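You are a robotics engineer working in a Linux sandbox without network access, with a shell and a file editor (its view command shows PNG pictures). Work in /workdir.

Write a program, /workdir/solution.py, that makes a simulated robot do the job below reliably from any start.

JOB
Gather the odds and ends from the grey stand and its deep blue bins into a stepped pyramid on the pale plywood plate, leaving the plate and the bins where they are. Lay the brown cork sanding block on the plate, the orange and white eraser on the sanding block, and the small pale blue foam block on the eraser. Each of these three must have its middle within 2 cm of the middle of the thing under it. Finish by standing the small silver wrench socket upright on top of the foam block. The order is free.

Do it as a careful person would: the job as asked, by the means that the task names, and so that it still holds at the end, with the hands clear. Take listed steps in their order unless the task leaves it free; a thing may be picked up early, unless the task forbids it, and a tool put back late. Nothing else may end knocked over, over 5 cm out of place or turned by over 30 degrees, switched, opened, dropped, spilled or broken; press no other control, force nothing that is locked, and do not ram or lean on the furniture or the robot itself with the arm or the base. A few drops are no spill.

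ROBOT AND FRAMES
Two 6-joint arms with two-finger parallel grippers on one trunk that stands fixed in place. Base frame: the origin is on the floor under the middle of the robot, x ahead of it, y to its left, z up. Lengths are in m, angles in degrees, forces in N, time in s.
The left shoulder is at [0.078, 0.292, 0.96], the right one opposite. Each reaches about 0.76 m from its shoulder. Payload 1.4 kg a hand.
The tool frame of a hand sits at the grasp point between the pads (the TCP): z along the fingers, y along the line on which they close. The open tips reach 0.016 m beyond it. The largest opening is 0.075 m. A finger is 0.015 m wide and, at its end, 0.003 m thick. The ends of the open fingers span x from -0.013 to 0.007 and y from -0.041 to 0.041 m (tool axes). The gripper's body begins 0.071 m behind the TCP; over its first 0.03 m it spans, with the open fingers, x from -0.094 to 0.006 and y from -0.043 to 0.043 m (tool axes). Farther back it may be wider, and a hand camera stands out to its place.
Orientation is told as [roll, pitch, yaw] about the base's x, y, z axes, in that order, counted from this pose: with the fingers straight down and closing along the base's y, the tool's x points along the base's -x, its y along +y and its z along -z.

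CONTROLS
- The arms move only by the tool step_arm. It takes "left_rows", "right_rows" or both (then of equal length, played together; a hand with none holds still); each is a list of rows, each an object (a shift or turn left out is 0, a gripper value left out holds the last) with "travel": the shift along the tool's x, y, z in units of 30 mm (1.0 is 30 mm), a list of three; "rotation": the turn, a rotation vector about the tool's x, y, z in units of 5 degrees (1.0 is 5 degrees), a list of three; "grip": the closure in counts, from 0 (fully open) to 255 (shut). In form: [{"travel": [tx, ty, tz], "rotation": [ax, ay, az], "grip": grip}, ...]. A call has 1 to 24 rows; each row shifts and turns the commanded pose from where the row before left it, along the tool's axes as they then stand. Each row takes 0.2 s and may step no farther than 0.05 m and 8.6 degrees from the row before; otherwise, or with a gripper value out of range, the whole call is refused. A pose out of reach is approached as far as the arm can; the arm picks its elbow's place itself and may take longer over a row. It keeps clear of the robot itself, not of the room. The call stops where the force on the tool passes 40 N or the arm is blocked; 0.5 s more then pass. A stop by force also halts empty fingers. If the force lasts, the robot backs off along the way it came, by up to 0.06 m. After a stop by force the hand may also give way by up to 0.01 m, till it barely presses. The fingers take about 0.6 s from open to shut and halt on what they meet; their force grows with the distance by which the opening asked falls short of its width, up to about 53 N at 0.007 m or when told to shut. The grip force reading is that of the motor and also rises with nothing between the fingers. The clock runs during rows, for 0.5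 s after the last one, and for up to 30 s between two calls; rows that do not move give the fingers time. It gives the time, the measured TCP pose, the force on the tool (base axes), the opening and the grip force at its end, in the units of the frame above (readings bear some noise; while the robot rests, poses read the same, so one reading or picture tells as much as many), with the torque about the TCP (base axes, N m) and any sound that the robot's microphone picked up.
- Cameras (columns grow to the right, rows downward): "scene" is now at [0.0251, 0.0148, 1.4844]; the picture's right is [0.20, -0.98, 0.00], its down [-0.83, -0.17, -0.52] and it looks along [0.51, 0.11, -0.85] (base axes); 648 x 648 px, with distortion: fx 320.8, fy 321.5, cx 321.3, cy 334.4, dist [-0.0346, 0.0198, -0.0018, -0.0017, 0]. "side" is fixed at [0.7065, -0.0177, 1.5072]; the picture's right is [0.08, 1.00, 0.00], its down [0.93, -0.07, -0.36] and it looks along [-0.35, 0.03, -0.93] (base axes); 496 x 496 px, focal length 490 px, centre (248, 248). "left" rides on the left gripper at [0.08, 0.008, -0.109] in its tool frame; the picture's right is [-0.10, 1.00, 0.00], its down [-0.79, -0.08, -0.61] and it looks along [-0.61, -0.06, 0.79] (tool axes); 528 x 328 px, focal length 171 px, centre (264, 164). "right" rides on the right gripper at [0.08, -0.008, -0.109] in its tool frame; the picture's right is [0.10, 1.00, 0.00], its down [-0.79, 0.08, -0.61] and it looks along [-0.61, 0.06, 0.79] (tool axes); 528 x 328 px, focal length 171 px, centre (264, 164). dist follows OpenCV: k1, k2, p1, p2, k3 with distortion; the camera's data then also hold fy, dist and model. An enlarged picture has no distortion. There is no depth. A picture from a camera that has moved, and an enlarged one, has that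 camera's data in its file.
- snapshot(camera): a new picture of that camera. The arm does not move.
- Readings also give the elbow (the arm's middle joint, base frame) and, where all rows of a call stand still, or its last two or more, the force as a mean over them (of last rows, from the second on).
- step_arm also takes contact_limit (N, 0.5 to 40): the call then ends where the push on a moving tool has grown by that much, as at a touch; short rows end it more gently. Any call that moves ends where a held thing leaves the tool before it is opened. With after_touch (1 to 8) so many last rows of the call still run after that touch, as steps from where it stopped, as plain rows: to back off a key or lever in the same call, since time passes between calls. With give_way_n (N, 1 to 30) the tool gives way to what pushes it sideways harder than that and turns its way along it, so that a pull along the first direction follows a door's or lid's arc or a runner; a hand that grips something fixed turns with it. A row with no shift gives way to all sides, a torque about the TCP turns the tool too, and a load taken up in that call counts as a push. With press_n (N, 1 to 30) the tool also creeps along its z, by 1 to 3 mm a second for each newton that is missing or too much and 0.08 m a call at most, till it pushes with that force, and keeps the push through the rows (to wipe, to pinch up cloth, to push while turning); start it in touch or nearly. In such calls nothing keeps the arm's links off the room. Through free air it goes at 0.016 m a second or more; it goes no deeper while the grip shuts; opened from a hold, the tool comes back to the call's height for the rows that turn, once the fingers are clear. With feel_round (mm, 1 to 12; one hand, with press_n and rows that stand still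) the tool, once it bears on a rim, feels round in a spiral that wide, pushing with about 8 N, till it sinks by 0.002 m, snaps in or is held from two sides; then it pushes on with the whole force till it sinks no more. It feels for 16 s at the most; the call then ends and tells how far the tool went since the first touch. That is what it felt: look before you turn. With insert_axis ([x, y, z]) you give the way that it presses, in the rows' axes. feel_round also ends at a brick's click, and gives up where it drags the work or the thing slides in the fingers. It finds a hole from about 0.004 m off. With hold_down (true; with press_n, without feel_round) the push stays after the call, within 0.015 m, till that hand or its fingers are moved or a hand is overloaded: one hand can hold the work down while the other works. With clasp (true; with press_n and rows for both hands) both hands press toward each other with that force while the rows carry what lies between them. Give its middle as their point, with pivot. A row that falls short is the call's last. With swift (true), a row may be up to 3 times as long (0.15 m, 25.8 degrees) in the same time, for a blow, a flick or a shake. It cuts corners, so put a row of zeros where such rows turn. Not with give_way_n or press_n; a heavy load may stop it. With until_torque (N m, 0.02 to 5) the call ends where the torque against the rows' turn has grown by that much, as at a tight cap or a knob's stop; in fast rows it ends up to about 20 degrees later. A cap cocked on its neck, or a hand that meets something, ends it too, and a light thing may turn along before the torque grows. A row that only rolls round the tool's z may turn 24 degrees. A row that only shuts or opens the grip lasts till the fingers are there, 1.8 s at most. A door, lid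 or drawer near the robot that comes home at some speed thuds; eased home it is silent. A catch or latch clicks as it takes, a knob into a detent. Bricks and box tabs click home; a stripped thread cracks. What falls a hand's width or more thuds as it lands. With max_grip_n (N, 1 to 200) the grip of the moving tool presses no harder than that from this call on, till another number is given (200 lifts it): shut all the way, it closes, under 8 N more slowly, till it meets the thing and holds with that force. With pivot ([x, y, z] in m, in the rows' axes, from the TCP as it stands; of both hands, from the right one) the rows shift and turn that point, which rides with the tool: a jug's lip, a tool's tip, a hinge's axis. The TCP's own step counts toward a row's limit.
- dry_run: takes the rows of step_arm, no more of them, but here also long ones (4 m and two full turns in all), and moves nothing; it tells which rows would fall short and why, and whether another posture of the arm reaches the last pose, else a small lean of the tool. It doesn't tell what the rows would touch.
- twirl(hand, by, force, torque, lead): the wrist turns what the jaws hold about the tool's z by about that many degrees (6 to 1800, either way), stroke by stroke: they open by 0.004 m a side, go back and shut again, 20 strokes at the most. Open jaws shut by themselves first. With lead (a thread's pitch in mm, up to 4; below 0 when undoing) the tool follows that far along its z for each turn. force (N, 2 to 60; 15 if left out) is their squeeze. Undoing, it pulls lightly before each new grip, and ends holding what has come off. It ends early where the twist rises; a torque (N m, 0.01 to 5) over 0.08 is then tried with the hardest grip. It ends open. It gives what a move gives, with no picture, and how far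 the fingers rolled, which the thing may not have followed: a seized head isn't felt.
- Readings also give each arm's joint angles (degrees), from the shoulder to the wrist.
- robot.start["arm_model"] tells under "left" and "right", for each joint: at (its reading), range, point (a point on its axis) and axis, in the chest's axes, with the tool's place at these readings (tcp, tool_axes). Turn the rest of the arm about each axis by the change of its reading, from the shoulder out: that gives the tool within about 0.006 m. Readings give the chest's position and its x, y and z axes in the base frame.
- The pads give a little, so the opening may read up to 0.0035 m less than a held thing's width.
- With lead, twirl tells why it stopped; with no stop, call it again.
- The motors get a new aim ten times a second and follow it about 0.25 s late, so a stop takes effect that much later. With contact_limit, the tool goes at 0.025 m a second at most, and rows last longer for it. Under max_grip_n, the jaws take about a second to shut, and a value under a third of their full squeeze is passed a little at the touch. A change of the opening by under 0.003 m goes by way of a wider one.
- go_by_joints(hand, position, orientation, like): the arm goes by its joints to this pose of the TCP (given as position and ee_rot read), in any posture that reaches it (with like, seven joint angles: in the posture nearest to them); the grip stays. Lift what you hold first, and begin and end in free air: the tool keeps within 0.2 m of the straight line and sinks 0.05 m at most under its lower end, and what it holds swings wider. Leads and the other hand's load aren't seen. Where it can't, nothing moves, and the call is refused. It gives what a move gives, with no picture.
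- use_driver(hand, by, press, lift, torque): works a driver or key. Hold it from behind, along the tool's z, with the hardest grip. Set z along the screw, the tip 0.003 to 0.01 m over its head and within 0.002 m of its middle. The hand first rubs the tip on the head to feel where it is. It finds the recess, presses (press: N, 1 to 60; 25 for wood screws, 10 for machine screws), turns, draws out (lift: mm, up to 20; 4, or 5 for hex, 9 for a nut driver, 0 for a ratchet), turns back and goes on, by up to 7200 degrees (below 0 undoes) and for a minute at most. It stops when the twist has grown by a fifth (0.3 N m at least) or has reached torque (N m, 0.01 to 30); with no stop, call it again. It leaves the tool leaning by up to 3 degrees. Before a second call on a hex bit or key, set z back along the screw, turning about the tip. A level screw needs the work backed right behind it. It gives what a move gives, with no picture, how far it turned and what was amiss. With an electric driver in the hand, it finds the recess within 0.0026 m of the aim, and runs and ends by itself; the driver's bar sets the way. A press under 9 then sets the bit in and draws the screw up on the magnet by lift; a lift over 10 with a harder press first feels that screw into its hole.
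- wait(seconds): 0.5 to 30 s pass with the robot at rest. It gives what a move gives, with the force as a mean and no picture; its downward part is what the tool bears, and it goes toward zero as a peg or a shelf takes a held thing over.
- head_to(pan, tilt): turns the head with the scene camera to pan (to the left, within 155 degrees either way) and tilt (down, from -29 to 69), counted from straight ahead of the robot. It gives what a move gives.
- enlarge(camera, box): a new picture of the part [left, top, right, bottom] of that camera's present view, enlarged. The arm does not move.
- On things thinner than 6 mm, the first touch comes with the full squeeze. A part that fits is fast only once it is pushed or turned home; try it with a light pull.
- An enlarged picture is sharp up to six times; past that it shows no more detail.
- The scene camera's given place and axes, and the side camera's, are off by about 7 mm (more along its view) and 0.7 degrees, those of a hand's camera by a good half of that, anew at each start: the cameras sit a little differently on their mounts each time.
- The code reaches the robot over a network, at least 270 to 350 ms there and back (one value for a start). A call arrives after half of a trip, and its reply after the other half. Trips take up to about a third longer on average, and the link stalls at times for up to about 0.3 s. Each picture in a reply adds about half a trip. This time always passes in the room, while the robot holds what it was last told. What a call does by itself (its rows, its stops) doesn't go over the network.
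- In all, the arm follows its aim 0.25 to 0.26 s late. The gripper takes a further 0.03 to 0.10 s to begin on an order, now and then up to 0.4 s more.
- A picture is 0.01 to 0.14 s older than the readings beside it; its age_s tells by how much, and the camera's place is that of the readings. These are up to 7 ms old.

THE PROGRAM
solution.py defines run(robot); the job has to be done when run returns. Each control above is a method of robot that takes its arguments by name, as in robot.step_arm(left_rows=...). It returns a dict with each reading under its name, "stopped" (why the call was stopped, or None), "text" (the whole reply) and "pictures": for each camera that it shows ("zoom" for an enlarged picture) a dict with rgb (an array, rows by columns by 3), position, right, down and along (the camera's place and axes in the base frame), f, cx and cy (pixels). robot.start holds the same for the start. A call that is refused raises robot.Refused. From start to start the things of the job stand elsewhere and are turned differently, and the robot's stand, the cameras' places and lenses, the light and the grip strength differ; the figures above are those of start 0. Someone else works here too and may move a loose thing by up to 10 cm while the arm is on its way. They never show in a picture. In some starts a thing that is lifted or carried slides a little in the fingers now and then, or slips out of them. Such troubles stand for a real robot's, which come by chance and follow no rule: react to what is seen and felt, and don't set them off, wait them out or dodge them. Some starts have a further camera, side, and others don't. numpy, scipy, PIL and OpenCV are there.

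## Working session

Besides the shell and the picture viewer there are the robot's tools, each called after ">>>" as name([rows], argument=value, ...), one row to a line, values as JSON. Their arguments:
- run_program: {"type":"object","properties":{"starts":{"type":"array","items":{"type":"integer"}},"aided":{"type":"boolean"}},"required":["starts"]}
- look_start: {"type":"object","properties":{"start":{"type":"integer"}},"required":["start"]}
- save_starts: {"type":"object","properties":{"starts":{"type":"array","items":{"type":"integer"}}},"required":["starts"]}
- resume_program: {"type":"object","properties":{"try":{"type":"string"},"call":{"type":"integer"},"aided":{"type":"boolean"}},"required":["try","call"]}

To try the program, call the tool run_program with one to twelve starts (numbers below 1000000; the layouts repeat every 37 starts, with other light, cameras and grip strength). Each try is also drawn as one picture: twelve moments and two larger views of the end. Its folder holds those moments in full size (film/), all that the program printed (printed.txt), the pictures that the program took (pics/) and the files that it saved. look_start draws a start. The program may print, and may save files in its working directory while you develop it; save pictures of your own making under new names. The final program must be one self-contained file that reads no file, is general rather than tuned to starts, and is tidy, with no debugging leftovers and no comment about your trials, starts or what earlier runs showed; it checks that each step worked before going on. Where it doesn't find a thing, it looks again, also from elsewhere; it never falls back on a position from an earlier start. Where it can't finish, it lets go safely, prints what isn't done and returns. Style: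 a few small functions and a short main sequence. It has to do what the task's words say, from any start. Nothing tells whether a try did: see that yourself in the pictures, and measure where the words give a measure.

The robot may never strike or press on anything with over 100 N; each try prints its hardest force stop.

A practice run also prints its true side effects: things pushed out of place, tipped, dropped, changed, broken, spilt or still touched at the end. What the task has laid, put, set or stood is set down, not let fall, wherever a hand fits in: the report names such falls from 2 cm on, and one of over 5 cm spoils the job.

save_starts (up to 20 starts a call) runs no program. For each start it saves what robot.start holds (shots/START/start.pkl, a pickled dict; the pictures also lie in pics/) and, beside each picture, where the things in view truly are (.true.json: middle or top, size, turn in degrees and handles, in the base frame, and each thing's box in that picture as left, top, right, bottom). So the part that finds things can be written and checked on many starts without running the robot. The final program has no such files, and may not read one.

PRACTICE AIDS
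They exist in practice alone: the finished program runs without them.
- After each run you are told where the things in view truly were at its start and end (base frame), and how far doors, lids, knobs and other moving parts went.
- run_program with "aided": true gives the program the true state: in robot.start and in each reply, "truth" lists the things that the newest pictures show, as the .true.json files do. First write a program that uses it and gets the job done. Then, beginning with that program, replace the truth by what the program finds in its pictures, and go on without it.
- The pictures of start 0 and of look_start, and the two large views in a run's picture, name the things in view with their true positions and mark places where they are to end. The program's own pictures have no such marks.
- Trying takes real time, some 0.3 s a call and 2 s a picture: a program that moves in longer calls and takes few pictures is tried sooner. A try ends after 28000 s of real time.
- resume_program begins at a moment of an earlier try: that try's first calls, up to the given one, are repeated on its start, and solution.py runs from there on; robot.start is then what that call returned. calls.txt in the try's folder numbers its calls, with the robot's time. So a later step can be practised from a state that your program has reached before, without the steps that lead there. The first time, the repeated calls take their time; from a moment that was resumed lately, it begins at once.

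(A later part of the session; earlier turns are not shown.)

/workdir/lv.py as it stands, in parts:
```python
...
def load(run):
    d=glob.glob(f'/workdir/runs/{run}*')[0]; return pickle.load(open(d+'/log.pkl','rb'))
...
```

```bash
cd /workdir && cat src/f_work.py; cat tail.py; cat build.sh
```

```text
# ---------------------------------------------------------------- moving things

def swept_points(arm):
    """Points of the hand and of what it holds, in the tool frame."""
    load = apply(arm.held.pose, grid(*[np.linspace(-1, 1, 5)] * 3) * arm.held.half) if arm.held else np.zeros((0, 3))
    return np.vstack([hand_points(arm, arm.opening), load])


def is_clear(cell, arm, poses, gap=0.025):
    points = np.float32(apply(poses, swept_points(arm)))
    return (points[..., 2].min() > STAND_TOP + gap and distance_to(cell.boxes(), points).min() > gap
            and distance_to(cell.bounds(), points).min() > 0)


def best_slant(cell, arm, pose):
    """The drift that leaves the hand most room from bins and furniture on its way up from a pose."""
    slants = grid(*[np.linspace(-0.15, 0.15, 7)] * 2, [0])
    poses = raised(pose, np.arange(0.04, 0.17, 0.015)[:, None], slants[:, None])
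    walls = [box for other in [*cell.bins, cell.stand] if other for box in other.boxes()] + cell.bounds()[1:]
    room = distance_to(walls, np.float32(apply(poses, swept_points(arm))))
    costs = (ramp(room.min(2), 0.025, -0.005) ** 2 + ramp(arm.margin(poses), 5, 0)).sum(1)
    return slants[np.argmin(costs + 0.5 * length(slants))]


def way_up(cell, arm, pose, least, gap=0.025):
    """Poses from this one up to where the hand is well clear of everything."""
    lifts = np.arange(0, 0.25, 0.005)
    poses = raised(pose, lifts[:, None], best_slant(cell, arm, pose))
    last = next((k for k, lift in enumerate(lifts) if lift >= least and is_clear(cell, arm, poses[k], gap)), len(lifts))
    return poses[:last + 1]


def hovering(cell, arm, pose, least=0.06, gap=0.025):
    return way_up(cell, arm, pose, least, gap)[-1]


def is_near(arm, pose):
    """Whether the hand is about over or under a pose, and turned like it."""
    way = twist_between(arm.pose(), pose)
    return length(way[:2]) < 0.008 and length(way[3:]) < 0.1


def back_off(cell, arm, least=0.0):
    path = way_up(cell, arm, arm.pose(), least)
    if len(path) > 2:
        arm.follow(arm.angles_for(path[1:]), 0.015)


def travel(cell, arm, goal):
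    """By the joints to a pose in free air, no higher on the way than need be."""
    start = arm.pose()
    for level in np.arange(min(start[2, 3], goal[2, 3]), 1.1, 0.02):
        up, over = (raised(pose, max(0.0, level - pose[2, 3])) for pose in (start, goal))
        sweep = np.linspace(arm.angles_for(up), arm.angles_for(over), 30)
        if is_clear(cell, arm, arm.pose_at(sweep[1:]), 0.02):
            return arm.follow(np.vstack([arm.angles_for(straight(start, up)), sweep, arm.angles_for(straight(over, goal))]))
    raise Trouble(f"the {arm.hand} arm has no clear way")


def park(cell, arm):
    """Out of the head camera's view and the other arm's way."""
    goal = pose_of((0.34, 0.3 * arm.side, 1.08), about(1, -40) @ FINGERS_DOWN)
    if length((arm.pose() - goal)[:3, 3]) > 0.04:
        back_off(cell, arm)
        travel(cell, arm, goal)


def descend(cell, arm, target, stops):
    """Down toward target() in stages, each (height above it, the thing that must be in view there)."""
    slant = best_slant(cell, arm, target())
    for height, wanted in stops:
        if arm.pose()[2, 3] > target()[2, 3] + height + 0.012:
            arm.move(raised(target(), height, slant))
            look(cell, arm, wanted)
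        arm.settle(raised(target(), min(height, arm.pose()[2, 3] - target()[2, 3]), slant), 0.001 + 0.03 * height)


def make_way(cell, arm):
    park(cell, cell.arms[arm is cell.arms[0]])
    back_off(cell, arm)


def push(cell, thing, arm, poses):
    """Leads the shut fingertips through these poses, given in the thing's frame, to move it into the open."""
    make_way(cell, arm)
    arm.grip(0.0, 10)
    travel(cell, arm, hovering(cell, arm, thing.pose @ poses[0], gap=0.039))
    look(cell, arm, thing)
    descend(cell, arm, lambda: thing.pose @ poses[0], [(0.07, thing), (0.025, thing)])
    start, _, end = thing.pose @ poses
    cell.lose(thing)
    cell.handled.add(thing.kind)
    for pose in (start, end, straight(end, start, 8)[1]):
        arm.move(pose, 0.006, free=False)
    back_off(cell, arm)


def hover_to_grip(cell, thing, plan, goal):
    """Brings the hand over the thing, looks, and plans again with what it saw."""
    arm = plan.arm
    make_way(cell, arm)
    for gap, last in ((0.039, False), (0.025, False), (0.025, True)):
        if abs(arm.opening - plan.opening) > 0.003:
            arm.grip(plan.opening)
        least = np.clip(blind_way(cell, arm, thing, thing.pose @ plan.grasp) + 0.02, 0.06, 0.15)
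        travel(cell, arm, hovering(cell, arm, thing.pose @ plan.grasp, least, gap))
        look(cell, arm, thing)
        limit, plan = plan.cost + 3, plan if last else Planner(cell, thing, [arm]).plan(goal)
        if plan.cost > limit:
            raise Trouble(f"the {thing.kind} is harder to get at than it seemed")
        if is_near(arm, hovering(cell, arm, thing.pose @ plan.grasp, least)) and abs(arm.opening - plan.opening) < 0.003:
            break
    return plan


def close_on(arm, thing):
    """Shuts the fingers, which centre and square the thing. If they stay wider than it is, it sits askew."""
    arm.grip(0.0, GRIP_FORCE[thing.kind])
    pose, up = np.linalg.inv(arm.pose()) @ thing.pose, arm.pose()[2, :3]
    face = np.sign(pose[1, :3]) * (np.abs(pose[1, :3]) == np.abs(pose[1, :3]).max())
    if thing.kind == "socket" and not face[2]:
        face = unit(pose[1, :3] * (1, 1, 0))
    excess = arm.opening - 2 * thing.extent(thing.pose[:3, :3] @ face)
    if abs(excess) > 0.006:
        raise Trouble(f"the fingers did not close on the {thing.kind}")
    squaring = np.cross(pose[:3, :3] @ face, (0, 1, 0))
    axes = turn(squaring if excess < 0.0005 else up * (squaring @ up)) @ pose[:3, :3]
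    arm.held = make_thing(thing.kind, pose_of(pose[:3, 3] * (1, 0, 1), axes))


def check_hold(arm):
    if arm.has_lost_load():
        kind, arm.held = arm.held.kind, None
        raise Trouble(f"the {kind} has slipped out of the fingers")


def pick(cell, thing, plan):
    arm = plan.arm

    def target():
        return thing.pose @ plan.grasp

    descend(cell, arm, target, [(0.06, thing), (grip_depth(thing) + 0.011, thing)])
    cell.handled.add(thing.kind)
    arm.move(target(), 0.01, free=False)
    look(cell, arm, thing)
    arm.settle(target(), 0.0025, free=False)
    if length((arm.pose() - target())[:3, 3]) > 0.007:
        arm.snags.append(target())
        raise Trouble(f"the fingers did not get round the {thing.kind}")
    cell.forget(thing)
    close_on(arm, thing)
    back_off(cell, arm, 0.03)
    return arm


def hover_to_release(cell, arm, goal):
    """Carries the held thing over the goal and looks. Gives how it is to lie and how far to open."""
    kind, width = arm.held.kind, arm.opening
    for attempt in range(3):
        poses, costs = release_options(arm, kind, goal, np.linalg.inv(arm.held.pose))
        boxes = obstacles(cell)
        cost, index, opening = min(
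            (*cheapest(poses, costs + tight, (hand_points(arm, opening), boxes), (finger_points(width), boxes)), opening)
            for opening, tight in openings_for(width).items())
        if not np.isfinite(cost):
            return None
        over = hovering(cell, arm, poses[index], 0.045)
        if attempt and is_near(arm, over):
            break
        travel(cell, arm, over)
        check_hold(arm)
        look(cell, arm, goal.support)
    return goal.turns(kind)[0][index], opening


def touch_down(arm, pose):
    """Lowers the load until it bears on its support; anew if the arm's friction has made it swerve."""
    for again in (True, True, False):
        arm.move(raised(pose, -0.002), 0.005, free=False)
        if not again or length((arm.pose() - pose)[:2, 3]) < 0.004 + 0.3 * (arm.held.half.max() - 0.0175):
            break
        arm.move(raised(arm.pose(), 0.008))
        arm.settle(raised(pose, 0.007), 0.0015)


def set_down(cell, arm, goal):
    """Sets the held thing down at the goal or, where this grip does not allow it, on the stand."""
    cell.doubt_stack()
    for goal in itertools.chain([goal] if goal else [], free_spots(cell, arm.held, arm.pose()[:3, 3])):
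        choice = hover_to_release(cell, arm, goal)
        if choice:
            break
    else:
        raise Trouble(f"there is no room to set the {arm.held.kind} down")
    thing, (axes, opening) = arm.held, choice

    def target():
        return releasing(thing.kind, goal, axes, np.linalg.inv(thing.pose))[0]

    descend(cell, arm, target, [(0.045, goal.support), (0.01, None)])
    check_hold(arm)
    touch_down(arm, target())
    lying = goal.pose(thing.kind, axes)
    lying[:2, 3] = (arm.pose() @ thing.pose)[:2, 3]
    arm.grip(opening)
    arm.held, thing.pose = None, lying
    cell.enter(thing, spread(0.001, 0.0004, 0.4, 2.0) if goal.support else spread(0.004, 0.0004, 0.4, 4.0))
    cell.doubt_stack()
    back_off(cell, arm, 0.05)
    look(cell, arm, thing)


# ---------------------------------------------------------------- the job

def missing(cell):
    known = list(cell.things) + [arm.held.kind for arm in cell.arms if arm.held]
    return ["bin"] * (2 - len(cell.bins)) + [kind for kind in STACK if kind not in known]


def viewpoint(cell, arm, spot):
    """Cost and tool pose of this hand's best view down on a spot, ahead of its fingers."""
    yaw, pitch = grid(np.arange(0, 360, 15), (-15, 0, 15, 30)).T
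    axes, spot = about(2, yaw) @ about(1, -pitch) @ FINGERS_DOWN, np.r_[spot[:2], STAND_TOP + 0.01]
    eyes = spot - 0.31 * axes @ arm.mount[:3, :3] @ about(0, 22)[:, 2]
    poses, ring = pose_of(eyes - axes @ arm.mount[:3, 3], axes), spot + 0.06 * about(2, np.arange(0, 360, 30))[:, :, 0]
    hidden = np.array([hidden_by(cell.boxes(), eye, ring).mean() for eye in eyes])
    costs = ((pitch + 15) / 30) ** 2 + 10 * hidden + np.where(arm.margin(poses) > 5, 3 * bool(arm.held), np.inf)
    costs += 0.3 * length(twist_between(arm.pose(), poses) * (4, 4, 4, 1, 1, 1)) + arm.dread(poses)
    cost, index = cheapest(poses, costs, (swept_points(arm), obstacles(cell)))
    return cost, poses[index]


def inspect(cell, spot):
    """Searches round a spot with a hand camera."""
    cost, pose, arm = min(((*viewpoint(cell, arm, spot), arm) for arm in cell.arms), key=lambda way: way[0])
    if cost < np.inf:
        make_way(cell, arm)
        travel(cell, arm, hovering(cell, arm, pose, 0.0))
        view = look(cell, arm)
        for kind in missing(cell):
            locate(cell, arm, view, kind, around(spot, 0.15))


def survey(cell):
    """Finds whatever is not known: where it was last, else with the head camera, else in the bins and all over."""
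    while cell.lost_at and missing(cell):
        inspect(cell, cell.lost_at.pop(0))
    cell.lost_at.clear()
    if missing(cell) or not cell.stand:
        for arm in cell.arms:
            park(cell, arm)
        view = cell.head.close_up(corners(WORK_AREA))
        for kind in missing(cell):
            locate(cell, cell.head, view, kind, WORK_AREA)
        if not cell.stand and "bin" not in missing(cell):
            locate_stand(cell, view)
    for spot in [other.middle for other in cell.bins] + list(grid((0.4, 0.62), (0.1, -0.1, -0.3))):
        if missing(cell):
            inspect(cell, spot)
    cell.handled.update(missing(cell))
    return bool(cell.stand) and not missing(cell)


def is_stacked(cell, kind):
    """Whether it lies flat, safely and centred on the thing that belongs under it."""
    thing, support = cell.things.get(kind), cell.things.get(STACK[STACK.index(kind) - 1])
    return bool(thing and support and rests_on(thing, support) and support.covers(thing.middle, -0.004)
                and length((thing.middle - support.middle)[:2]) < 0.017 and abs(thing.pose[2, 2]) > 0.95)


def not_done(cell):
    return [kind for kind in STACK[1:] if not is_stacked(cell, kind)]


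def next_move(cell):
    """The kind to move next and its goal; None for a thing that only has to get out of the way."""
    kind = not_done(cell)[0]
    goal = Goal(*[cell.things[lower] for lower in STACK[:STACK.index(kind)]][:-3:-1])
    for arm in cell.arms:
        if arm.held:
            return arm.held.kind, goal if arm.held.kind == kind else None
    pile = [goal.support, cell.things[kind]]
    for upper in STACK[STACK.index(kind) + 1:]:
        pile += [cell.things[upper]] * any(rests_on(cell.things[upper], lower) for lower in pile)
    return (kind, goal) if len(pile) == 2 else (pile[-1].kind, None)


def move_next(cell):
    kind, goal = next_move(cell)
    arm = next((arm for arm in cell.arms if arm.held), None)
    if arm is None:
        thing = cell.things[kind]
        planner = Planner(cell, thing, cell.arms)
        (plan, goal), cost = plan_route(cell, planner, goal), planner.easiest(15)
        way = plan_push(cell, thing, cost - 1.5) if cost > 6.5 else None
        if way:
            return push(cell, thing, *way)
        if plan is NO_PLAN:
            cell.lose(thing)
            raise Trouble(f"no hand can take the {kind} where it belongs")
        plan = hover_to_grip(cell, thing, plan, goal)
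        try:
            arm = pick(cell, thing, plan)
        except Trouble:
            cell.lose(thing)
            raise
    set_down(cell, arm, goal)


def final_check(cell):
    """With both hands clear, the head camera must see the whole stack."""
    for arm in cell.arms:
        park(cell, arm)
    view = cell.head.close_up(corners(around(cell.things["plate"].middle, 0.1)))
    unseen = [thing for thing in map(cell.things.get, STACK) if not observe(cell, cell.head, view, thing, 0.8)]
    for thing in unseen[::-1]:
        if not cell.load_on(thing) and is_amiss(cell, cell.head, view, thing):
            cell.lose(thing)
    return not not_done(cell)


def recover(cell):
    """After trouble: open empty hands a little and lift both clear."""
    for arm in cell.arms:
        try:
            if arm.held:
                check_hold(arm)
        except Trouble as trouble:
            print(trouble)
        try:
            if arm.shut and not arm.held:
                arm.grip(min(arm.opening + 0.02, WIDEST))
            back_off(cell, arm)
        except Trouble as trouble:
            print(trouble)


def let_go(cell):
    """Sets down whatever is still held and takes both hands away."""
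    for arm in cell.arms * 3:
        try:
            if arm.held:
                set_down(cell, arm, None)
            park(cell, arm)
        except (Trouble, cell.robot.Refused) as trouble:
            print(trouble)
            recover(cell)


def run(robot):
    cell = Cell(robot)
    for _ in range(20):
        try:
            if not any(survey(cell) for _ in range(3)):
                print("Not found:", ", ".join(missing(cell)))
                break
            if not_done(cell):
                move_next(cell)
            elif final_check(cell):
                print("The stack stands.")
                return
        except (Trouble, robot.Refused, ValueError) as trouble:
            print(trouble)
            recover(cell)
    let_go(cell)
    print("Not stacked:", ", ".join(not_done(cell)))


# ---- debug tail
import pickle as _pk, sys as _sys, types as _ty, io as _io, time as _time, traceback as _tb
_G = globals()
_m = _ty.ModuleType('solmod'); _sys.modules['solmod'] = _m
for _k, _v in list(_G.items()):
    if isinstance(_v, type) and _v.__module__ == Thing.__module__ or _k in ('Thing', 'Fit', 'Plan'):
        setattr(_m, _k, _v)
for _v in list(vars(_m).values()):
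    if isinstance(_v, type): _v.__module__ = 'solmod'
_NM = {'plywood hatch blank':'plate','sanding block':'block','eraser':'eraser','foam offcut':'foam','wrench socket':'socket','tubing bin':'bin0','spares bin':'bin1'}
class _S: calls=[]; t=0; truth={}; cell=None; log=None; n=0; states={}; fits=[]; view=None
np.set_printoptions(precision=1, suppress=True, linewidth=220)
def _log(*a): print(f'[{_S.n:3d} {_S.t:5.1f}]', *a, file=_S.log, flush=True)
class _P(_pk.Pickler):
    def persistent_id(s, o):
        if isinstance(o, _Robot): return 'robot'
        if isinstance(o, np.ndarray) and o.shape == (648, 648, 3): return 'rgb'
def _state():
    b = _io.BytesIO(); _P(b).dump(_S.cell); return b.getvalue()
class _Robot:
    def __init__(s, r): s._r = r; s.start = r.start; s.Refused = r.Refused; s._keep('start', {}, r.start)
    def _keep(s, name, k, r):
        _S.t = r.get('t', _S.t)
        for t in r.get('truth') or []:
            if t['name'] in _NM:
                o = _S.truth.get(_NM[t['name']])
                if o and length(np.subtract(o['centre'], t['centre'])) > 0.002 and _NM[t['name']] not in [a.held.kind for a in _S.cell.arms if a.held]:
                    _log('   TRUTH moved', _NM[t['name']], np.subtract(t['centre'], o['centre']) * 1000, 'tilt', t.get('tilt'))
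                _S.truth[_NM[t['name']]] = t
        c = {a: b for a, b in r.items() if a != 'pictures'}
        c['pictures'] = {n: {**p, 'rgb': cv2.imencode('.png', np.ascontiguousarray(p['rgb']))[1]} for n, p in (r.get('pictures') or {}).items()}
        _S.calls.append((name, k, c, _state() if _S.cell and c['pictures'] else None))
        if r.get('stopped'): _log('   STOPPED', r['stopped'])
        if 'thud' in r.get('text', ''): _log('   THUD')
    def __getattr__(s, name):
        def f(**k):
            r = getattr(s._r, name)(**k); _S.n += 1; s._keep(name, k, r); return r
        return f
def _wrap(owner, name):
    def deco(w):
        old = owner[name] if isinstance(owner, dict) else getattr(owner, name)
        new = lambda *a, **k: w(old, *a, **k)
        owner.__setitem__(name, new) if isinstance(owner, dict) else setattr(owner, name, new)
    return deco
@_wrap(Cell, '__init__')
def _(old, c, r): old(c, r); _S.cell = c
@_wrap(_G, 'fit')
def _(old, view, thing, boxes, prior):
    f = old(view, thing, boxes, prior); _S.view = view
    P = thing.outline(view.eye, nudged(thing.pose, f.twist))[0]
    P = P[~hidden_by(boxes, view.eye, P.mean(1)) & (((P - view.eye) @ view.pose[:3, 2]).min(1) > .02)]
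    _S.fits.append((_S.n, thing.kind, f.contrast, f.strength, f.twist @ np.linalg.solve(prior, f.twist), f.twist, view.pixels(P), is_good(f, 1.3)))
    return f
def _fs(k): return ' '.join(f'{x[1][:3]}:{x[2]:.2f}/{x[3]:.2f}/{x[4]:.0f}' for x in _S.fits[k:][:13])
@_wrap(_G, 'look')
def _(old, cell, arm, wanted=None):
    k = len(_S.fits); p = arm.pose(); w = wanted.middle.copy() if wanted else 0; h = arm.held.pose.copy() if arm.held else None
    try: return old(cell, arm, wanted)
    finally:
        rel = ((wanted.middle - w if wanted else 0) - (arm.pose() - p)[:3, 3]) * 1000
        e = twist_between(h, arm.held.pose) if arm.held else None
        _log('  look', arm.hand[0], f'z{p[2,3]:.3f}', 'jump', rel, '' if e is None else f'held {e[[0,2]]*1000} {np.degrees(e[4]):.1f}', _fs(k))
@_wrap(_G, 'observe')
def _(old, cell, source, view, thing, least=1.0):
    k = len(_S.fits); r = old(cell, source, view, thing, least)
    if source is cell.head:
        t = _S.truth.get(thing.kind)
        _log('  head', r, _fs(k), thing.middle * 1000, (thing.middle - t['centre']) * 1000 if t else '')
    return r
@_wrap(Arm, 'follow')
def _(old, arm, path, pace=0.03, free=True):
    d = length((arm.pose_at(path[-1]) - arm.pose())[:3, 3])
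    try: old(arm, path, pace, free)
    finally: _log('    move', arm.hand[0], f'{d*1000:.0f}', 'miss', (arm.pose() - arm.pose_at(path[-1]))[:3, 3] * 1000)
@_wrap(Arm, 'grip')
def _(old, arm, opening, force=200):
    try: old(arm, opening, force)
    finally:
        t = _S.truth.get(arm.held.kind) if arm.held else None
        _log('    grip', f'{opening:.4f} -> {arm.opening:.4f}', ((arm.pose() @ arm.held.pose)[:3, 3] - t['centre']) * 1000 if t else '')
def _desc(P):
    yaw = np.degrees(np.arctan2(-P[0,1], P[1,1])); R = about(2, -yaw) @ P[:3,:3]
    return f'y{yaw:.0f} p{np.degrees(np.arctan2(R[0,2],-R[2,2])):.0f} r{np.degrees(np.arcsin(P[2,1])):.0f}'
@_wrap(_G, 'hover_to_grip')
def _(old, cell, thing, plan, goal):
    _log('PICK', thing.kind, plan.arm.hand, f'{plan.cost:.1f}', _desc(thing.pose @ plan.grasp), 'to', goal.support.kind if goal.support else goal.spot * 1000)
    p = old(cell, thing, plan, goal); _log(' plan', f'{p.cost:.1f} w{p.opening*1000:.0f}', _desc(thing.pose @ p.grasp), p.grasp[:3, 3] * 1000); return p
@_wrap(_G, 'set_down')
def _(old, cell, arm, goal):
    k = arm.held.kind; _log('PLACE', k); old(cell, arm, goal)
    if goal and goal.support:
        t, u = _S.truth.get(k), _S.truth.get(goal.support.kind)
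        _log('PLACED', k, 'believed', (cell.things[k].middle - goal.support.middle) * 1000, 'true', np.subtract(t['centre'], u['centre']) * 1000 if t and u else '')
@_wrap(_G, 'push')
def _(old, cell, thing, arm, poses):
    W = thing.pose @ poses; _log('PUSH', thing.kind, arm.hand, _desc(W[0]), (W[0, :3, 3] - thing.middle) * 1000, (W[2] - W[0])[:3, 3] * 1000); old(cell, thing, arm, poses)
@_wrap(_G, 'inspect')
def _(old, cell, spot): _log('INSPECT', spot * 1000, missing(cell)); old(cell, spot)
@_wrap(_G, 'locate')
def _(old, cell, source, view, kind, area):
    r = old(cell, source, view, kind, area)
    if source is not cell.head:
        t, u = _S.truth.get(kind), cell.things.get(kind)
        _log('  locate', kind, r, _fs(len(_S.fits) - 1), *((u.middle * 1000, f'yaw{yaw_of(u.pose):.0f}') if u else ()), *(((u.middle - t['centre']) * 1000, t.get('yaw')) if t and u else ()))
    return r
@_wrap(_G, 'recover')
def _(old, cell):
    _log('TROUBLE', _sys.exc_info()[1])
    if not isinstance(_sys.exc_info()[1], Trouble): _log('CRASH', _tb.format_exc())
    old(cell)
@_wrap(Belief, 'loosen')
def _(old, b, part, covariance, keep=1.0):
    if _sys._getframe(2).f_code.co_name == 'doubt_posture': _log('   LOOSENED')
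    old(b, part, covariance, keep)
_run = run
def run(robot):
    _S.log = open('trace.txt', 'w'); _S.calls = []; _S.fits = []; _S.n = 0; _S.cell = None; _S.truth = {}
    try: _run(_Robot(robot))
    except Exception: _log('CRASH', _tb.format_exc()); raise
    finally: _pk.dump((_S.calls, _S.fits), open('log.pkl', 'wb')); _log('END')
#!/bin/bash
cd /workdir; cat src/*.py > solution.py; [ "$1" = final ] || cat tail.py >> solution.py; python -c "import solution" && wc -l solution.py
```

```bash
cd /workdir && cat t49.py; echo ------; cat t50.py; echo ------; cat t48.py; echo -----; cat t31.py; echo ----; cat t39.py; echo ---; cat t38.py; ls /tmp/*.pkl
```

```text
# fits of the eraser under the foam, and their true error relative to the block
import sys,glob,re
from rep import *
np.set_printoptions(precision=1,suppress=True,linewidth=220,floatmode='fixed',sign=' ')
NM={'plate':'plywood hatch blank','block':'sanding block','eraser':'eraser','foam':'foam offcut','socket':'wrench socket'}
def tr(calls,n,k):
    for c in calls[n::-1]:
        for t in c[2].get('truth') or []:
            if t['name']==NM[k]: return np.array(t['centre'])
rows=[]; old=m.fit
for d in sorted(sum((glob.glob(f'runs/{r}_*') for r in sys.argv[2:]),[])):
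    calls,fits=pickle.load(open(d+'/log.pkl','rb'))
    for n,c in enumerate(calls):
        if c[0]!='snapshot': continue
        cell,arm=cell_at(calls,n); T=cell.things
        if not all(k in T for k in ('plate','block','eraser','foam')) or not m.rests_on(T['foam'],T['eraser']): continue
        got=[]
        def f(view,thing,boxes,prior):
            r=old(view,thing,boxes,prior)
            if thing.kind=='eraser': got.append((r,m.colour_fit(view,thing,boxes,prior)[1],np.sqrt(prior[0,0]+prior[1,1]),view.scale(thing.middle),m.share_in_view(cell,view,thing)))
            return r
        true=(tr(calls,n,'eraser')-tr(calls,n,'foam'))@T['eraser'].pose[:3,:3]
        before=(T['eraser'].middle-T['foam'].middle)@T['eraser'].pose[:3,:3]-true
        m.fit=f; m.look(cell,arm); m.fit=old
        after=(T['eraser'].middle-T['foam'].middle)@T['eraser'].pose[:3,:3]-true
        for r,c0,sd,scale,share in got: rows.append((d[5:],n,r.contrast,r.strength,c0,sd,scale,share,before,after,true))
pickle.dump(rows,open(sys.argv[1],'wb'))
------
import pickle,numpy as np
np.set_printoptions(precision=1,suppress=True,linewidth=220,floatmode='fixed',sign=' ')
R=pickle.load(open('/tmp/e1.pkl','rb'))+pickle.load(open('/tmp/e2.pkl','rb'))
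print(len(R),'no fit',sum(r[2]==0 for r in R),'of which colour ok',sum(r[2]==0 and r[4]>0.3 for r in R))
for lo,hi in ((0.01,.39),(.39,.45),(.45,.5),(.5,.55),(.55,.6),(.6,1)):
    k=[r for r in R if lo<=r[3]<hi]; print(lo,hi,len(k),'across error after',np.percentile([abs(r[9][1])*1000 for r in k],[50,90,100]),'along',np.percentile([abs(r[9][0])*1000 for r in k],[50,90,100]))
for r in R:
    if abs(r[9][1])>0.003 or (r[2]==0 and r[4]>.3): print(r[0],r[1],f'{r[2]:.2f}/{r[3]:.2f} c0 {r[4]:.2f} sd {r[5]*1000:.1f} scale {r[6]:.0f} share {r[7]:.2f}',r[8][:2]*1000,r[9][:2]*1000,'true',r[10][:2]*1000)
------
# touch-downs: miss of the arm, true height before opening, drag of the support
import sys,glob,re
from lv import *
np.set_printoptions(precision=1,suppress=True,linewidth=220,floatmode='fixed',sign=' ')
NM={'plate':'plywood hatch blank','block':'sanding block','eraser':'eraser','foam':'foam offcut','socket':'wrench socket'}
def tr(calls,n,k):
    for c in calls[n::-1]:
        for t in c[2].get('truth') or []:
            if t['name']==NM[k]: return np.array(t['centre'])*1000,t.get('tilt')
R={}
for d in sorted(sum((glob.glob(f'runs/{r}_*') for r in sys.argv[1:]),[])):
    calls,_=pickle.load(open(d+'/log.pkl','rb')); L=open(d+'/trace.txt').read().splitlines(); seq=[]
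    for i,l in enumerate(L):
        if not l.startswith('['): continue
        n=int(l[1:l.index(']')].split()[0])
        if ' PLACE ' in l: seq=[]
        elif ' look ' in l and 'held' in l: seq=[]; n0=n
        elif ' move ' in l: seq.append((n,np.array(l.split('miss [')[1].strip(' ]').split(),float)))
        elif ' grip ' in l: last=(n,list(seq))
        elif 'PLACED' in l and 'true [' in l:
            k=l.split()[l.split().index('PLACED')+1]; sup=m.STACK[m.STACK.index(k)-1]; g,s=last
            off=np.array(l.split('true [')[1].strip(' ]').split(),float)
            if np.hypot(*off[:2])>30 or not s: continue
            a,tilt=tr(calls,g-1,k); b,_=tr(calls,g+1,k); drag=tr(calls,g+1,sup)[0]-tr(calls,n0,sup)[0]
            R.setdefault(k,[]).append((s[-1][1][2],np.hypot(*s[-1][1][:2]),a[2]-b[2],tilt,np.hypot(*drag[:2]),np.hypot(*(a-b)[:2]),np.hypot(*off[:2]),len(s)))
for k,r in R.items():
    r=np.array(r); print(k,len(r))
    for name,c in zip(('miss z','miss xy','fall','tilt','drag','shift on opening','final off','moves'),r.T): print(f'   {name:17}',np.percentile(c,[0,10,25,50,75,90,100]))
-----
import sys,pickle
from lv import *
np.set_printoptions(precision=1,suppress=True,linewidth=200)
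out=pickle.load(open('/tmp/held.pkl','rb'))
def mk(starts,bonus,wc,sd=.0015):
  def hyp(arm, view):
    down=np.r_[-arm.pose()[2,:3]*(1,0,1),0,0,0]; P=arm.held.pose; best=(0,P)
    prior = np.diag(np.array([sd, 0.0005, sd, .015, 25*sd, .015]) ** 2)
    for k,(dz,r) in enumerate([(0,0)]+starts):
        arm.held.pose=m.nudged(P,dz*down+np.r_[0,0,0,0,np.radians(r),0]); f=m.fit(view,arm.held,[],prior)
        sc=f.strength+wc*min(f.contrast,1)+bonus*(k==0)
        if m.is_good(f,1.3) and sc>best[0]: best=(sc,m.nudged(arm.held.pose,f.twist))
    arm.held.pose=best[1]
  return hyp
A=[(.006,-9),(.006,0),(.006,9)]
V={'new':m.refit_held}
for kind in sys.argv[1:]:
  res={v:[] for v in V}; same={v:[] for v in V}; rng=np.random.default_rng(1)
  for d,n,k,arm,p,spot,tr in [o for o in out if o[2]==kind][:60]:
    p={**p,'rgb':cv2.imdecode(p['rgb'],1)}; v=arm.view(p,spot); P=arm.held.pose.copy(); arm.held=m.make_thing(k,P.copy())
    m.refit_held(arm,v); Q=arm.held.pose.copy(); up=np.r_[arm.pose()[2,:3]*(1,0,1),0,0,0]; s=rng.choice([-1,1])*rng.uniform(.07,.2); noise=np.r_[rng.normal()*.001,0,rng.normal()*.001,0,0,0]; dz=rng.uniform(.004,.008)
    for name,fn in V.items():
        for R,t in ((same,noise),(res,noise+dz*up+np.r_[0,0,0,0,s,0])):
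            arm.held.pose=m.nudged(Q,t); fn(arm,v); e=m.twist_between(Q,arm.held.pose); w=arm.pose()[:3,:3]@e[:3]
            R[name].append([m.length(w[:2])*1000,abs(w[2])*1000,abs(np.degrees(e[4]))])
  for name in V:
    print(kind,f'{name:8}',*[f"{lab} med{np.median(R[name],0)} p90{np.percentile(R[name],90,0)} max{np.max(R[name],0)}" for lab,R in (('| still',same),('| slid',res))])
----
import sys,pickle
from lv import *
np.set_printoptions(precision=1,suppress=True,linewidth=200)
out=pickle.load(open('/tmp/held.pkl','rb')); old=m.fit; ims=[]; last=None
for kind in sys.argv[1:]:
  for d,n,k,arm,p,spot,tr in [o for o in out if o[2]==kind]:
    first = last is None or last[0]!=d or n-last[1]>9; last=(d,n)
    p={**p,'rgb':cv2.imdecode(p['rgb'],1)}; v=arm.view(p,spot); P=arm.held.pose.copy(); arm.held=m.make_thing(k,P.copy()); F=[]
    def f(*a): r=old(*a); F.append(r); return r
    m.fit=f; m.refit_held(arm,v); m.fit=old; Q=arm.held.pose; e=m.twist_between(P,Q); w=arm.pose()[:3,:3]@e[:3]
    if m.length(w)>.0035 or abs(e[4])>.1:
        print(kind,d,n,'F' if first else ' ',w*1000,f'{np.degrees(e[4]):.0f}',' '.join(f'{r.contrast:.2f}/{r.strength:.2f}' for r in F))
        im=p['rgb'][...,::-1].copy(); K=3; im=cv2.resize(im,None,fx=K,fy=K,interpolation=cv2.INTER_CUBIC)
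        for X,c in ((P,(0,255,255)),(Q,(0,255,0))):
            for e in v.pixels(arm.held.outline(v.eye,X)[0]): cv2.polylines(im,[np.int32(((e+.5)*K-.5)*16)],False,c,1,cv2.LINE_AA,4)
        c=np.int32(v.pixels(arm.held.middle)*K); im=cv2.getRectSubPix(im,(260,260),(float(c[0]),float(c[1]))); cv2.putText(im,f'{d} {n}',(2,12),0,.45,(0,255,255)); ims.append(im)
cv2.imwrite('/tmp/lv.png',sheet(ims[:30],6)); print('ok')
---
# scores of the hypotheses of refit_held on all logged looks with a held thing
import sys,glob,pickle
from lv import *
np.set_printoptions(precision=1,suppress=True,linewidth=200)
out=[]
for d in sorted(sum((glob.glob(f'runs/{r}_*') for r in ('014','017','018','019','020','021')),[])):
    try: calls,fits=pickle.load(open(d+'/log.pkl','rb'))
    except Exception as e: print(d,e); continue
    for n,c in enumerate(calls):
        if c[0]=='snapshot':
            cell=state(c); arm=next(a for a in cell.arms if a.hand==c[1]['camera'])
            if arm.held: out.append((d[5:],n,arm.held.kind,arm,c[2]['pictures'][arm.hand],cell.things['plate'].middle if 'plate' in cell.things else np.array([.5,0,.6]),{t['name']:t for t in c[2].get('truth') or []}))
pickle.dump(out,open('/tmp/held.pkl','wb')); print(len(out))
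/tmp/S.pkl
/tmp/a.pkl
/tmp/b.pkl
/tmp/e1.pkl
/tmp/e2.pkl
/tmp/f1.pkl
/tmp/f2.pkl
/tmp/held.pkl
/tmp/lag.pkl
/tmp/mv1.pkl
```

```bash
cd /workdir && cat summ.py; echo -----; cat lv.py; echo ----; cat tools.py; ls runs | tail -30; df -h /workdir | tail -1
```

```text
"""python summ.py RUNPREFIX : one line a start"""
import sys,glob,re
for d in sorted(glob.glob(f'/workdir/runs/{sys.argv[1]}_*'),key=lambda d:int(d.split('start')[1])):
    L=open(d+'/trace.txt').read().splitlines(); out=[]
    for l in L:
        n=l[1:l.index(']')].split()[0] if l.startswith('[') else ''
        b=l[l.index(']')+1:].strip() if l.startswith('[') else l
        if b.startswith('PICK'): p=b.split(); out.append(f'{p[1][0]}{p[2][0]}{p[3]}')
        elif b.startswith('PLACED'): out.append('='+re.sub(r'\s+',',',b.split('true')[1].strip(' []').strip()).replace('.','').rsplit(',',1)[0] if 'true [' in b else '=')
        elif b.startswith('TROUBLE'): out.append(f'<{n}:{b[8:]}>')
        elif b.startswith('TRUTH'): out.append(f'({n}:{b.split()[2]}'+re.sub(r'[\s.]+',' ',b[b.index("["):])+')')
        elif b.startswith(('STOPPED','THUD','PUSH','CRASH')): out.append(f'!{n}:{b[:40]}')
    print(d.split('_')[-1],' '.join(out))
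-----
"""python lv.py RUN call call ... : draws the fits on the pictures of these calls -> /tmp/lv.png"""
import sys,pickle,types,io,glob,cv2,numpy as np
src=''.join(open(f).read() for f in sorted(glob.glob('/workdir/src/*.py')))
m=types.ModuleType('solmod'); sys.modules['solmod']=m; exec(src,m.__dict__)
def load(run):
    d=glob.glob(f'/workdir/runs/{run}*')[0]; return pickle.load(open(d+'/log.pkl','rb'))
def pic(c):
    n,p=next(iter(c[2]['pictures'].items())); return {**p,'rgb':cv2.imdecode(p['rgb'],1)}
class U(pickle.Unpickler):
    def persistent_load(s,k): return None if k=='robot' else np.zeros((648,648,3),np.uint8)
def state(c): return U(io.BytesIO(c[3])).load()
def tile(calls,fits,n,k=1.5,raw=False):
    im=pic(calls[n])['rgb'][...,::-1]; k=k*528/max(im.shape[1],528) if im.shape[0]!=im.shape[1] else k*328/im.shape[0]
    im=cv2.resize(im,None,fx=k,fy=k,interpolation=cv2.INTER_CUBIC)
    for f in fits:
        if f[0]==n and not raw:
            for e in f[6]:
                if np.abs(e).max()<5000: cv2.polylines(im,[np.round(((e+.5)*k-.5)*16).astype(np.int32)],False,(0,255,0) if f[7] else (0,0,255),1,cv2.LINE_AA,4)
    cv2.putText(im,str(n),(4,16),0,.6,(0,255,255),2); return im
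def sheet(ims,cols=2):
    h=max(i.shape[0] for i in ims); w=max(i.shape[1] for i in ims); out=np.zeros((h*((len(ims)+cols-1)//cols),w*cols,3),np.uint8)
    for k,i in enumerate(ims): out[k//cols*h:k//cols*h+i.shape[0],k%cols*w:k%cols*w+i.shape[1]]=i
    return out
if __name__=='__main__':
    calls,fits=load(sys.argv[1]); a=[x for x in sys.argv[2:] if x!='raw']
    ns=[int(x) for x in a] or [n for n,c in enumerate(calls) if n and c[2]['pictures']]
    k=1.5 if len(ns)<=6 else 1 if len(ns)<=12 else .75
    cv2.imwrite('/tmp/lv.png',sheet([tile(calls,fits,n,k,'raw' in sys.argv) for n in ns],2 if len(ns)<=6 else 3 if len(ns)<=12 else 5)); print('ok',ns)
----
import pickle, json, numpy as np, cv2, glob, os
def load(s): return pickle.load(open(f'/workdir/shots/{s}/start.pkl','rb'))
def truth(s):
    out={}
    for f in glob.glob(f'/workdir/shots/{s}/pics/*.true.json'):
        for t in json.load(open(f))['things']: out[t['name']]=t
    return out
def sheet(ims,cols,name,size=None):
    if size: ims=[cv2.resize(i,size,interpolation=cv2.INTER_AREA if i.shape[1]>size[0] else cv2.INTER_CUBIC) for i in ims]
    h=max(i.shape[0] for i in ims); w=max(i.shape[1] for i in ims)
    rows=(len(ims)+cols-1)//cols
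    S=np.zeros((rows*h,cols*w,3),np.uint8)
    for k,i in enumerate(ims):
        S[k//cols*h:k//cols*h+i.shape[0],k%cols*w:k%cols*w+i.shape[1]]=i
    cv2.imwrite(name,S[...,::-1])
020_start33
021_start11
021_start31
021_start34
021_start35
021_start36
021_start43
021_start44
021_start57
022_start38
022_start39
022_start40
022_start41
022_start42
022_start45
022_start46
022_start47
022_start72
022_start81
023_start72
024_start41
024_start72
025_start38
025_start41
025_start48
025_start54
025_start61
025_start72
025_start73
025_start81
/dev/vda        252G  5.6G   76G   7% /
```

```bash
cd /workdir && python - <<'E'
import pickle,glob,numpy as np,sys
from lv import *
R=pickle.load(open('/tmp/e1.pkl','rb'))+pickle.load(open('/tmp/e2.pkl','rb'))
print('eraser under foam: contrast pct where strength>.55',np.percentile([r[2] for r in R if r[3]>.55],[0,5,25,50]))
import collections
print(collections.Counter(round(r[3],1) for r in R))
E
(time python t31.py eraser foam socket block) 2>&1 | tail -8
```

```text
eraser under foam: contrast pct where strength>.55 [0.59885313 0.68963149 0.80337213 0.82889769]
Counter({np.float64(0.6): 52, 0.0: 26, np.float64(0.5): 23, np.float64(0.7): 17, np.float64(0.4): 4, np.float64(0.3): 2, np.float64(0.2): 1})
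eraser new      | still med[0.4 0.4 0.4] p90[0.9 1.  0.8] max[1.8 1.5 1.6] | slid med[0.9 0.8 1.1] p90[2.5 3.4 4.1] max[ 4.3  5.1 12.2]
foam new      | still med[0.4 0.3 0.2] p90[1.2 0.9 0.7] max[2.7 2.  1.4] | slid med[1.3 1.7 4. ] p90[2.8 4.9 8.8] max[ 3.8  8.5 11. ]
socket new      | still med[0.3 0.4 0.2] p90[0.8 1.2 0.6] max[1.4 2.2 1.2] | slid med[1.9 2.7 3.4] p90[3.2 5.  8.1] max[ 6.   8.1 11.9]
block new      | still med[0.5 0.1 0.1] p90[1.1 0.3 0.2] max[1.9 0.4 0.4] | slid med[0.9 0.3 0.2] p90[1.6 4.2 4.3] max[2.9 7.9 8.3]

real	1m7.231s
user	1m7.006s
sys	0m0.388s
```

```bash
cd /workdir && tail -75 runs/025_start72/trace.txt | cut -c1-230
```

```text
[ 70 162.7]     grip 0.0000 -> 0.0211 
[ 71 164.5]     move l 50 miss [-3.   1.5 -0.4]
[ 71 164.5] PLACE eraser
[ 72 169.4]     move l 239 miss [ 0.9 -1.6  3.8]
[ 73 169.4]   look l z0.713 jump [-3.4 -3.3  1.5] held [1.5 1. ] 2.1 era:1.00/0.65/2 era:0.98/0.66/1 era:0.95/0.38/1 era:0.98/0.66/3 era:0.99/0.41/0 era:0.99/0.65/0 blo:1.00/0.50/1 blo:1.00/0.50/1 blo:1.00/0.50/1 blo:1.00/0.50/0 b
[ 74 173.0]     move l 5 miss [ 0.2  1.8 -4.4]
[ 75 174.2]     move l 5 miss [-0.6  0.9 -2. ]
[ 76 176.1]     move l 33 miss [-0.5 -0.8 -0.3]
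[ 77 176.1]   look l z0.675 jump [-0.2 -0.2  0.5] held [ 0.4 -0. ] 1.0 era:0.99/0.64/0 era:0.98/0.64/0 era:0.97/0.37/0 era:0.97/0.64/6 era:0.98/0.35/3 era:1.00/0.49/0 blo:1.00/0.51/0 pla:1.00/0.57/1 bin:0.37/0.62/0 bin:0.87/0.50/3
[ 78 178.8]     move l 12 miss [ 1.5 -1.5  3.3]
[ 79 180.2]     grip 0.0511 -> 0.0508 [6.  5.6 1.9]
[ 80 182.3]     move l 50 miss [1.4 0.3 0.5]
[ 81 182.3]   look l z0.717 jump [1.  0.1 0.7]  era:0.84/0.67/0 era:0.85/0.67/0 era:0.84/0.67/0 era:0.84/0.67/0 blo:0.98/0.54/1 pla:1.00/0.55/0 bin:0.36/0.65/0 bin:0.86/0.54/1
[ 81 182.3] PLACED eraser believed [ 0.7 -2.1 21.5] true [ 1. -2. 21.]
[ 81 182.3] PICK foam left 0.7 y-88 p16 r-0 to eraser
[ 82 186.4]     grip 0.0650 -> 0.0654 
[ 83 190.1]     move l 256 miss [ 1.9 -2.5  2.3]
[ 84 190.1]   look l z0.771 jump [-0.3  3.2 -1.3]  foa:0.97/0.66/2 foa:0.97/0.66/1 foa:0.97/0.66/2 foa:0.97/0.66/2 bin:0.65/0.71/1 bin:0.96/0.66/0
[ 85 192.5]     move l 61 miss [ 0.5 -1.6  0.7]
[ 86 192.5]   look l z0.713 jump [ 0.2  1.1 -0.4]  foa:0.96/0.67/1 foa:0.96/0.67/1 foa:0.96/0.67/1 foa:0.96/0.67/1 bin:0.49/0.69/0
[ 86 192.5]  plan 0.3 w65 y-88 p16 r-0 [ 0.   6.1 12.3]
[ 87 194.9]     move l 26 miss [-2.1  0.4  0.5]
[ 88 194.9]   look l z0.688 jump [-0.2  0.2  0.4]  foa:0.97/0.68/0 foa:0.98/0.68/0 foa:0.97/0.68/0 foa:0.97/0.68/0
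[ 89 197.2]     move l 34 miss [-0.3  0.5  0. ]
[ 90 197.2]   look l z0.654 jump [0.  0.5 0.1]  foa:0.96/0.66/0 foa:0.97/0.66/0 foa:0.96/0.66/0 foa:0.96/0.66/0
[ 91 199.4]     move l 26 miss [ 1.  -0.4  0.7]
[ 92 199.4]   look l z0.628 jump [-0.4  0.4 -0.3]  foa:0.95/0.65/1 foa:0.97/0.65/1 foa:0.95/0.65/1 foa:0.95/0.65/1
[ 93 203.3]    TRUTH moved foam [2. 0. 0.] tilt 0
[ 93 203.3]     grip 0.0000 -> 0.0346 
[ 94 204.9]     move l 30 miss [0.3 1.1 1.1]
[ 94 204.9] PLACE foam
[ 95 209.1]     move l 250 miss [ 0.8 -2.7  2.8]
[ 96 209.1]   look l z0.725 jump [-1.1 -3.4  1. ] held [-0.6  0.2] 1.9 foa:0.98/0.50/1 foa:0.99/0.50/1 foa:0.99/0.35/8 foa:0.99/0.50/11 foa:1.00/0.50/9 foa:1.00/0.50/0 era:0.87/0.58/2 era:0.87/0.62/3 era:0.87/0.58/2 era:0.81/0.36/
[ 97 212.4]     move l 37 miss [-1.7  3.2 -3.4]
[ 98 212.4]   look l z0.684 jump [0.3 0.2 0.3] held [-0.   0.2] 1.0 foa:0.97/0.59/0 foa:0.99/0.59/0 foa:0.96/0.45/5 foa:0.98/0.59/9 foa:0.99/0.38/2 foa:1.00/0.60/0 era:0.86/0.46/1 blo:0.99/0.60/1 pla:1.00/0.56/2 soc:0.50/0.51/1
[ 99 214.7]     move l 3 miss [-0.4  0.7 -0.2]
[100 216.7]     move l 8 miss [ 1.8 -1.8  3.6]
[101 219.4]     grip 0.0646 -> 0.0647 [5.4 5.6 2.3]
[102 221.5]     move l 50 miss [ 2.2 -0.4  1.6]
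[103 221.5]   look l z0.731 jump [ 0.3 -1.8  0.7]  foa:0.96/0.54/0 foa:0.96/0.54/0 foa:0.96/0.54/0 foa:0.98/0.54/1 foa:0.97/0.54/0 foa:0.92/0.22/1 foa:0.92/0.22/0 foa:0.95/0.30/3 foa:0.83/0.30/0 foa:0.63/0.22/0 foa:0.63/0.22/0 foa
[103 221.5] PLACED foam believed [ 1.4 -2.7 17.3] true [ 0. -3. 17.]
[103 221.5] PICK socket right 0.0 y-0 p0 r0 to foam
[104 234.2]     move l 521 miss [-0.7 -0.6  4.1]
[105 235.7]     grip 0.0486 -> 0.0491 
[106 240.1]     move r 439 miss [ 1.5 -0.3  1.1]
[107 240.1]   look r z0.686 jump [1.3 3.9 0.5]  soc:0.74/0.52/3 era:0.64/0.54/0 blo:0.98/0.63/5 pla:0.98/0.54/3 bin:0.94/0.53/2
[107 240.1]  plan 0.0 w49 y0 p-0 r-0 [-4.  -0.  10.8]
[108 242.4]     move r 5 miss [ 0.4 -1.3 -0.4]
[109 244.0]     move r 29 miss [ 3.5  2.4 -1.3]
[110 244.0]   look r z0.654 jump [ 1.5  1.6 -1. ]  soc:0.67/0.56/3 blo:0.98/0.61/1 pla:0.98/0.54/1
[111 245.9]     move r 2 miss [-1.1 -0.8 -0.1]
[112 247.8]     move r 30 miss [-0.5  0.1 -0.2]
[113 247.8]   look r z0.625 jump [ 3.2  0.5 -1.5]  soc:0.50/0.58/4 blo:0.96/0.61/0 pla:0.98/0.55/1
[114 250.0]     move r 4 miss [-0.  -1.3 -0.2]
[115 252.6]     grip 0.0000 -> 0.0174 
[116 254.3]     move r 30 miss [-6.  -1.3 -7.6]
[116 254.3] PLACE socket
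[117 257.0]     move r 205 miss [ 2.9  0.5 -0.9]
[118 257.0]   look r z0.744 jump [-1.6 -1.9  2. ] held [-0.9 -0.6] 0.0 soc:0.94/0.61/1 soc:0.94/0.61/0 soc:0.96/0.32/11 soc:0.90/0.47/8 soc:0.78/0.55/8 soc:1.09/0.63/3 foa:0.99/0.71/1 foa:1.00/0.71/1 foa:0.99/0.71/1 foa:0.99/0.71/
[119 259.1]     move r 8 miss [ 0.1 -2.2 -0.8]
[120 260.8]     move r 31 miss [-2.2 -0.2  1.7]
[121 260.8]   look r z0.712 jump [0.5 0.3 0.3] held [ 0.  -0.2] 1.3 soc:0.93/0.64/0 soc:0.95/0.59/0 soc:0.89/0.48/10 soc:0.81/0.48/5 soc:0.69/0.59/6 soc:1.04/0.58/2 foa:0.99/0.68/0 blo:0.99/0.64/1 pla:0.98/0.68/1 bin:0.48/0.66/1 b
[122 262.7]     move r 3 miss [ 0.3  0.1 -0.3]
[123 264.7]     move r 12 miss [0.3 0.6 0.3]
[124 266.1]     grip 0.0474 -> 0.0476 [ 9.   6.6 -0.4]
[125 268.2]     move r 50 miss [0.5 0.2 0.9]
[126 268.2]   look r z0.749 jump [-0.8  0.1 -1.3]  soc:0.80/0.54/0 foa:0.98/0.70/0 blo:0.98/0.62/1 pla:0.99/0.65/1 bin:0.47/0.66/1 bin:0.91/0.55/1
[126 268.2] PLACED socket believed [ 0.1  3.3 24.9] true [-1.  1. 25.]
[127 273.0]     move r 405 miss [-2.2  1.2  4. ]
[128 273.0]   head True pla:0.95/0.67/4 [420.  -76.  606.4] [7.  6.  0.4]
[128 273.0]   head True blo:0.90/0.64/3 [423.4 -76.6 626.6] [ 8.4  6.4 -0.4]
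[128 273.0]   head False era:0.00/0.00/0 [421.2 -79.1 648.3] [5.2 6.9 0.3]
[128 273.0]   head True foa:0.98/0.70/1 [423.1 -83.4 665.4] [7.1 5.6 1.4]
[128 273.0]   head True soc:0.90/0.59/0 [423.1 -80.6 690.3] [8.1 7.4 1.3]
[128 273.0] END
```

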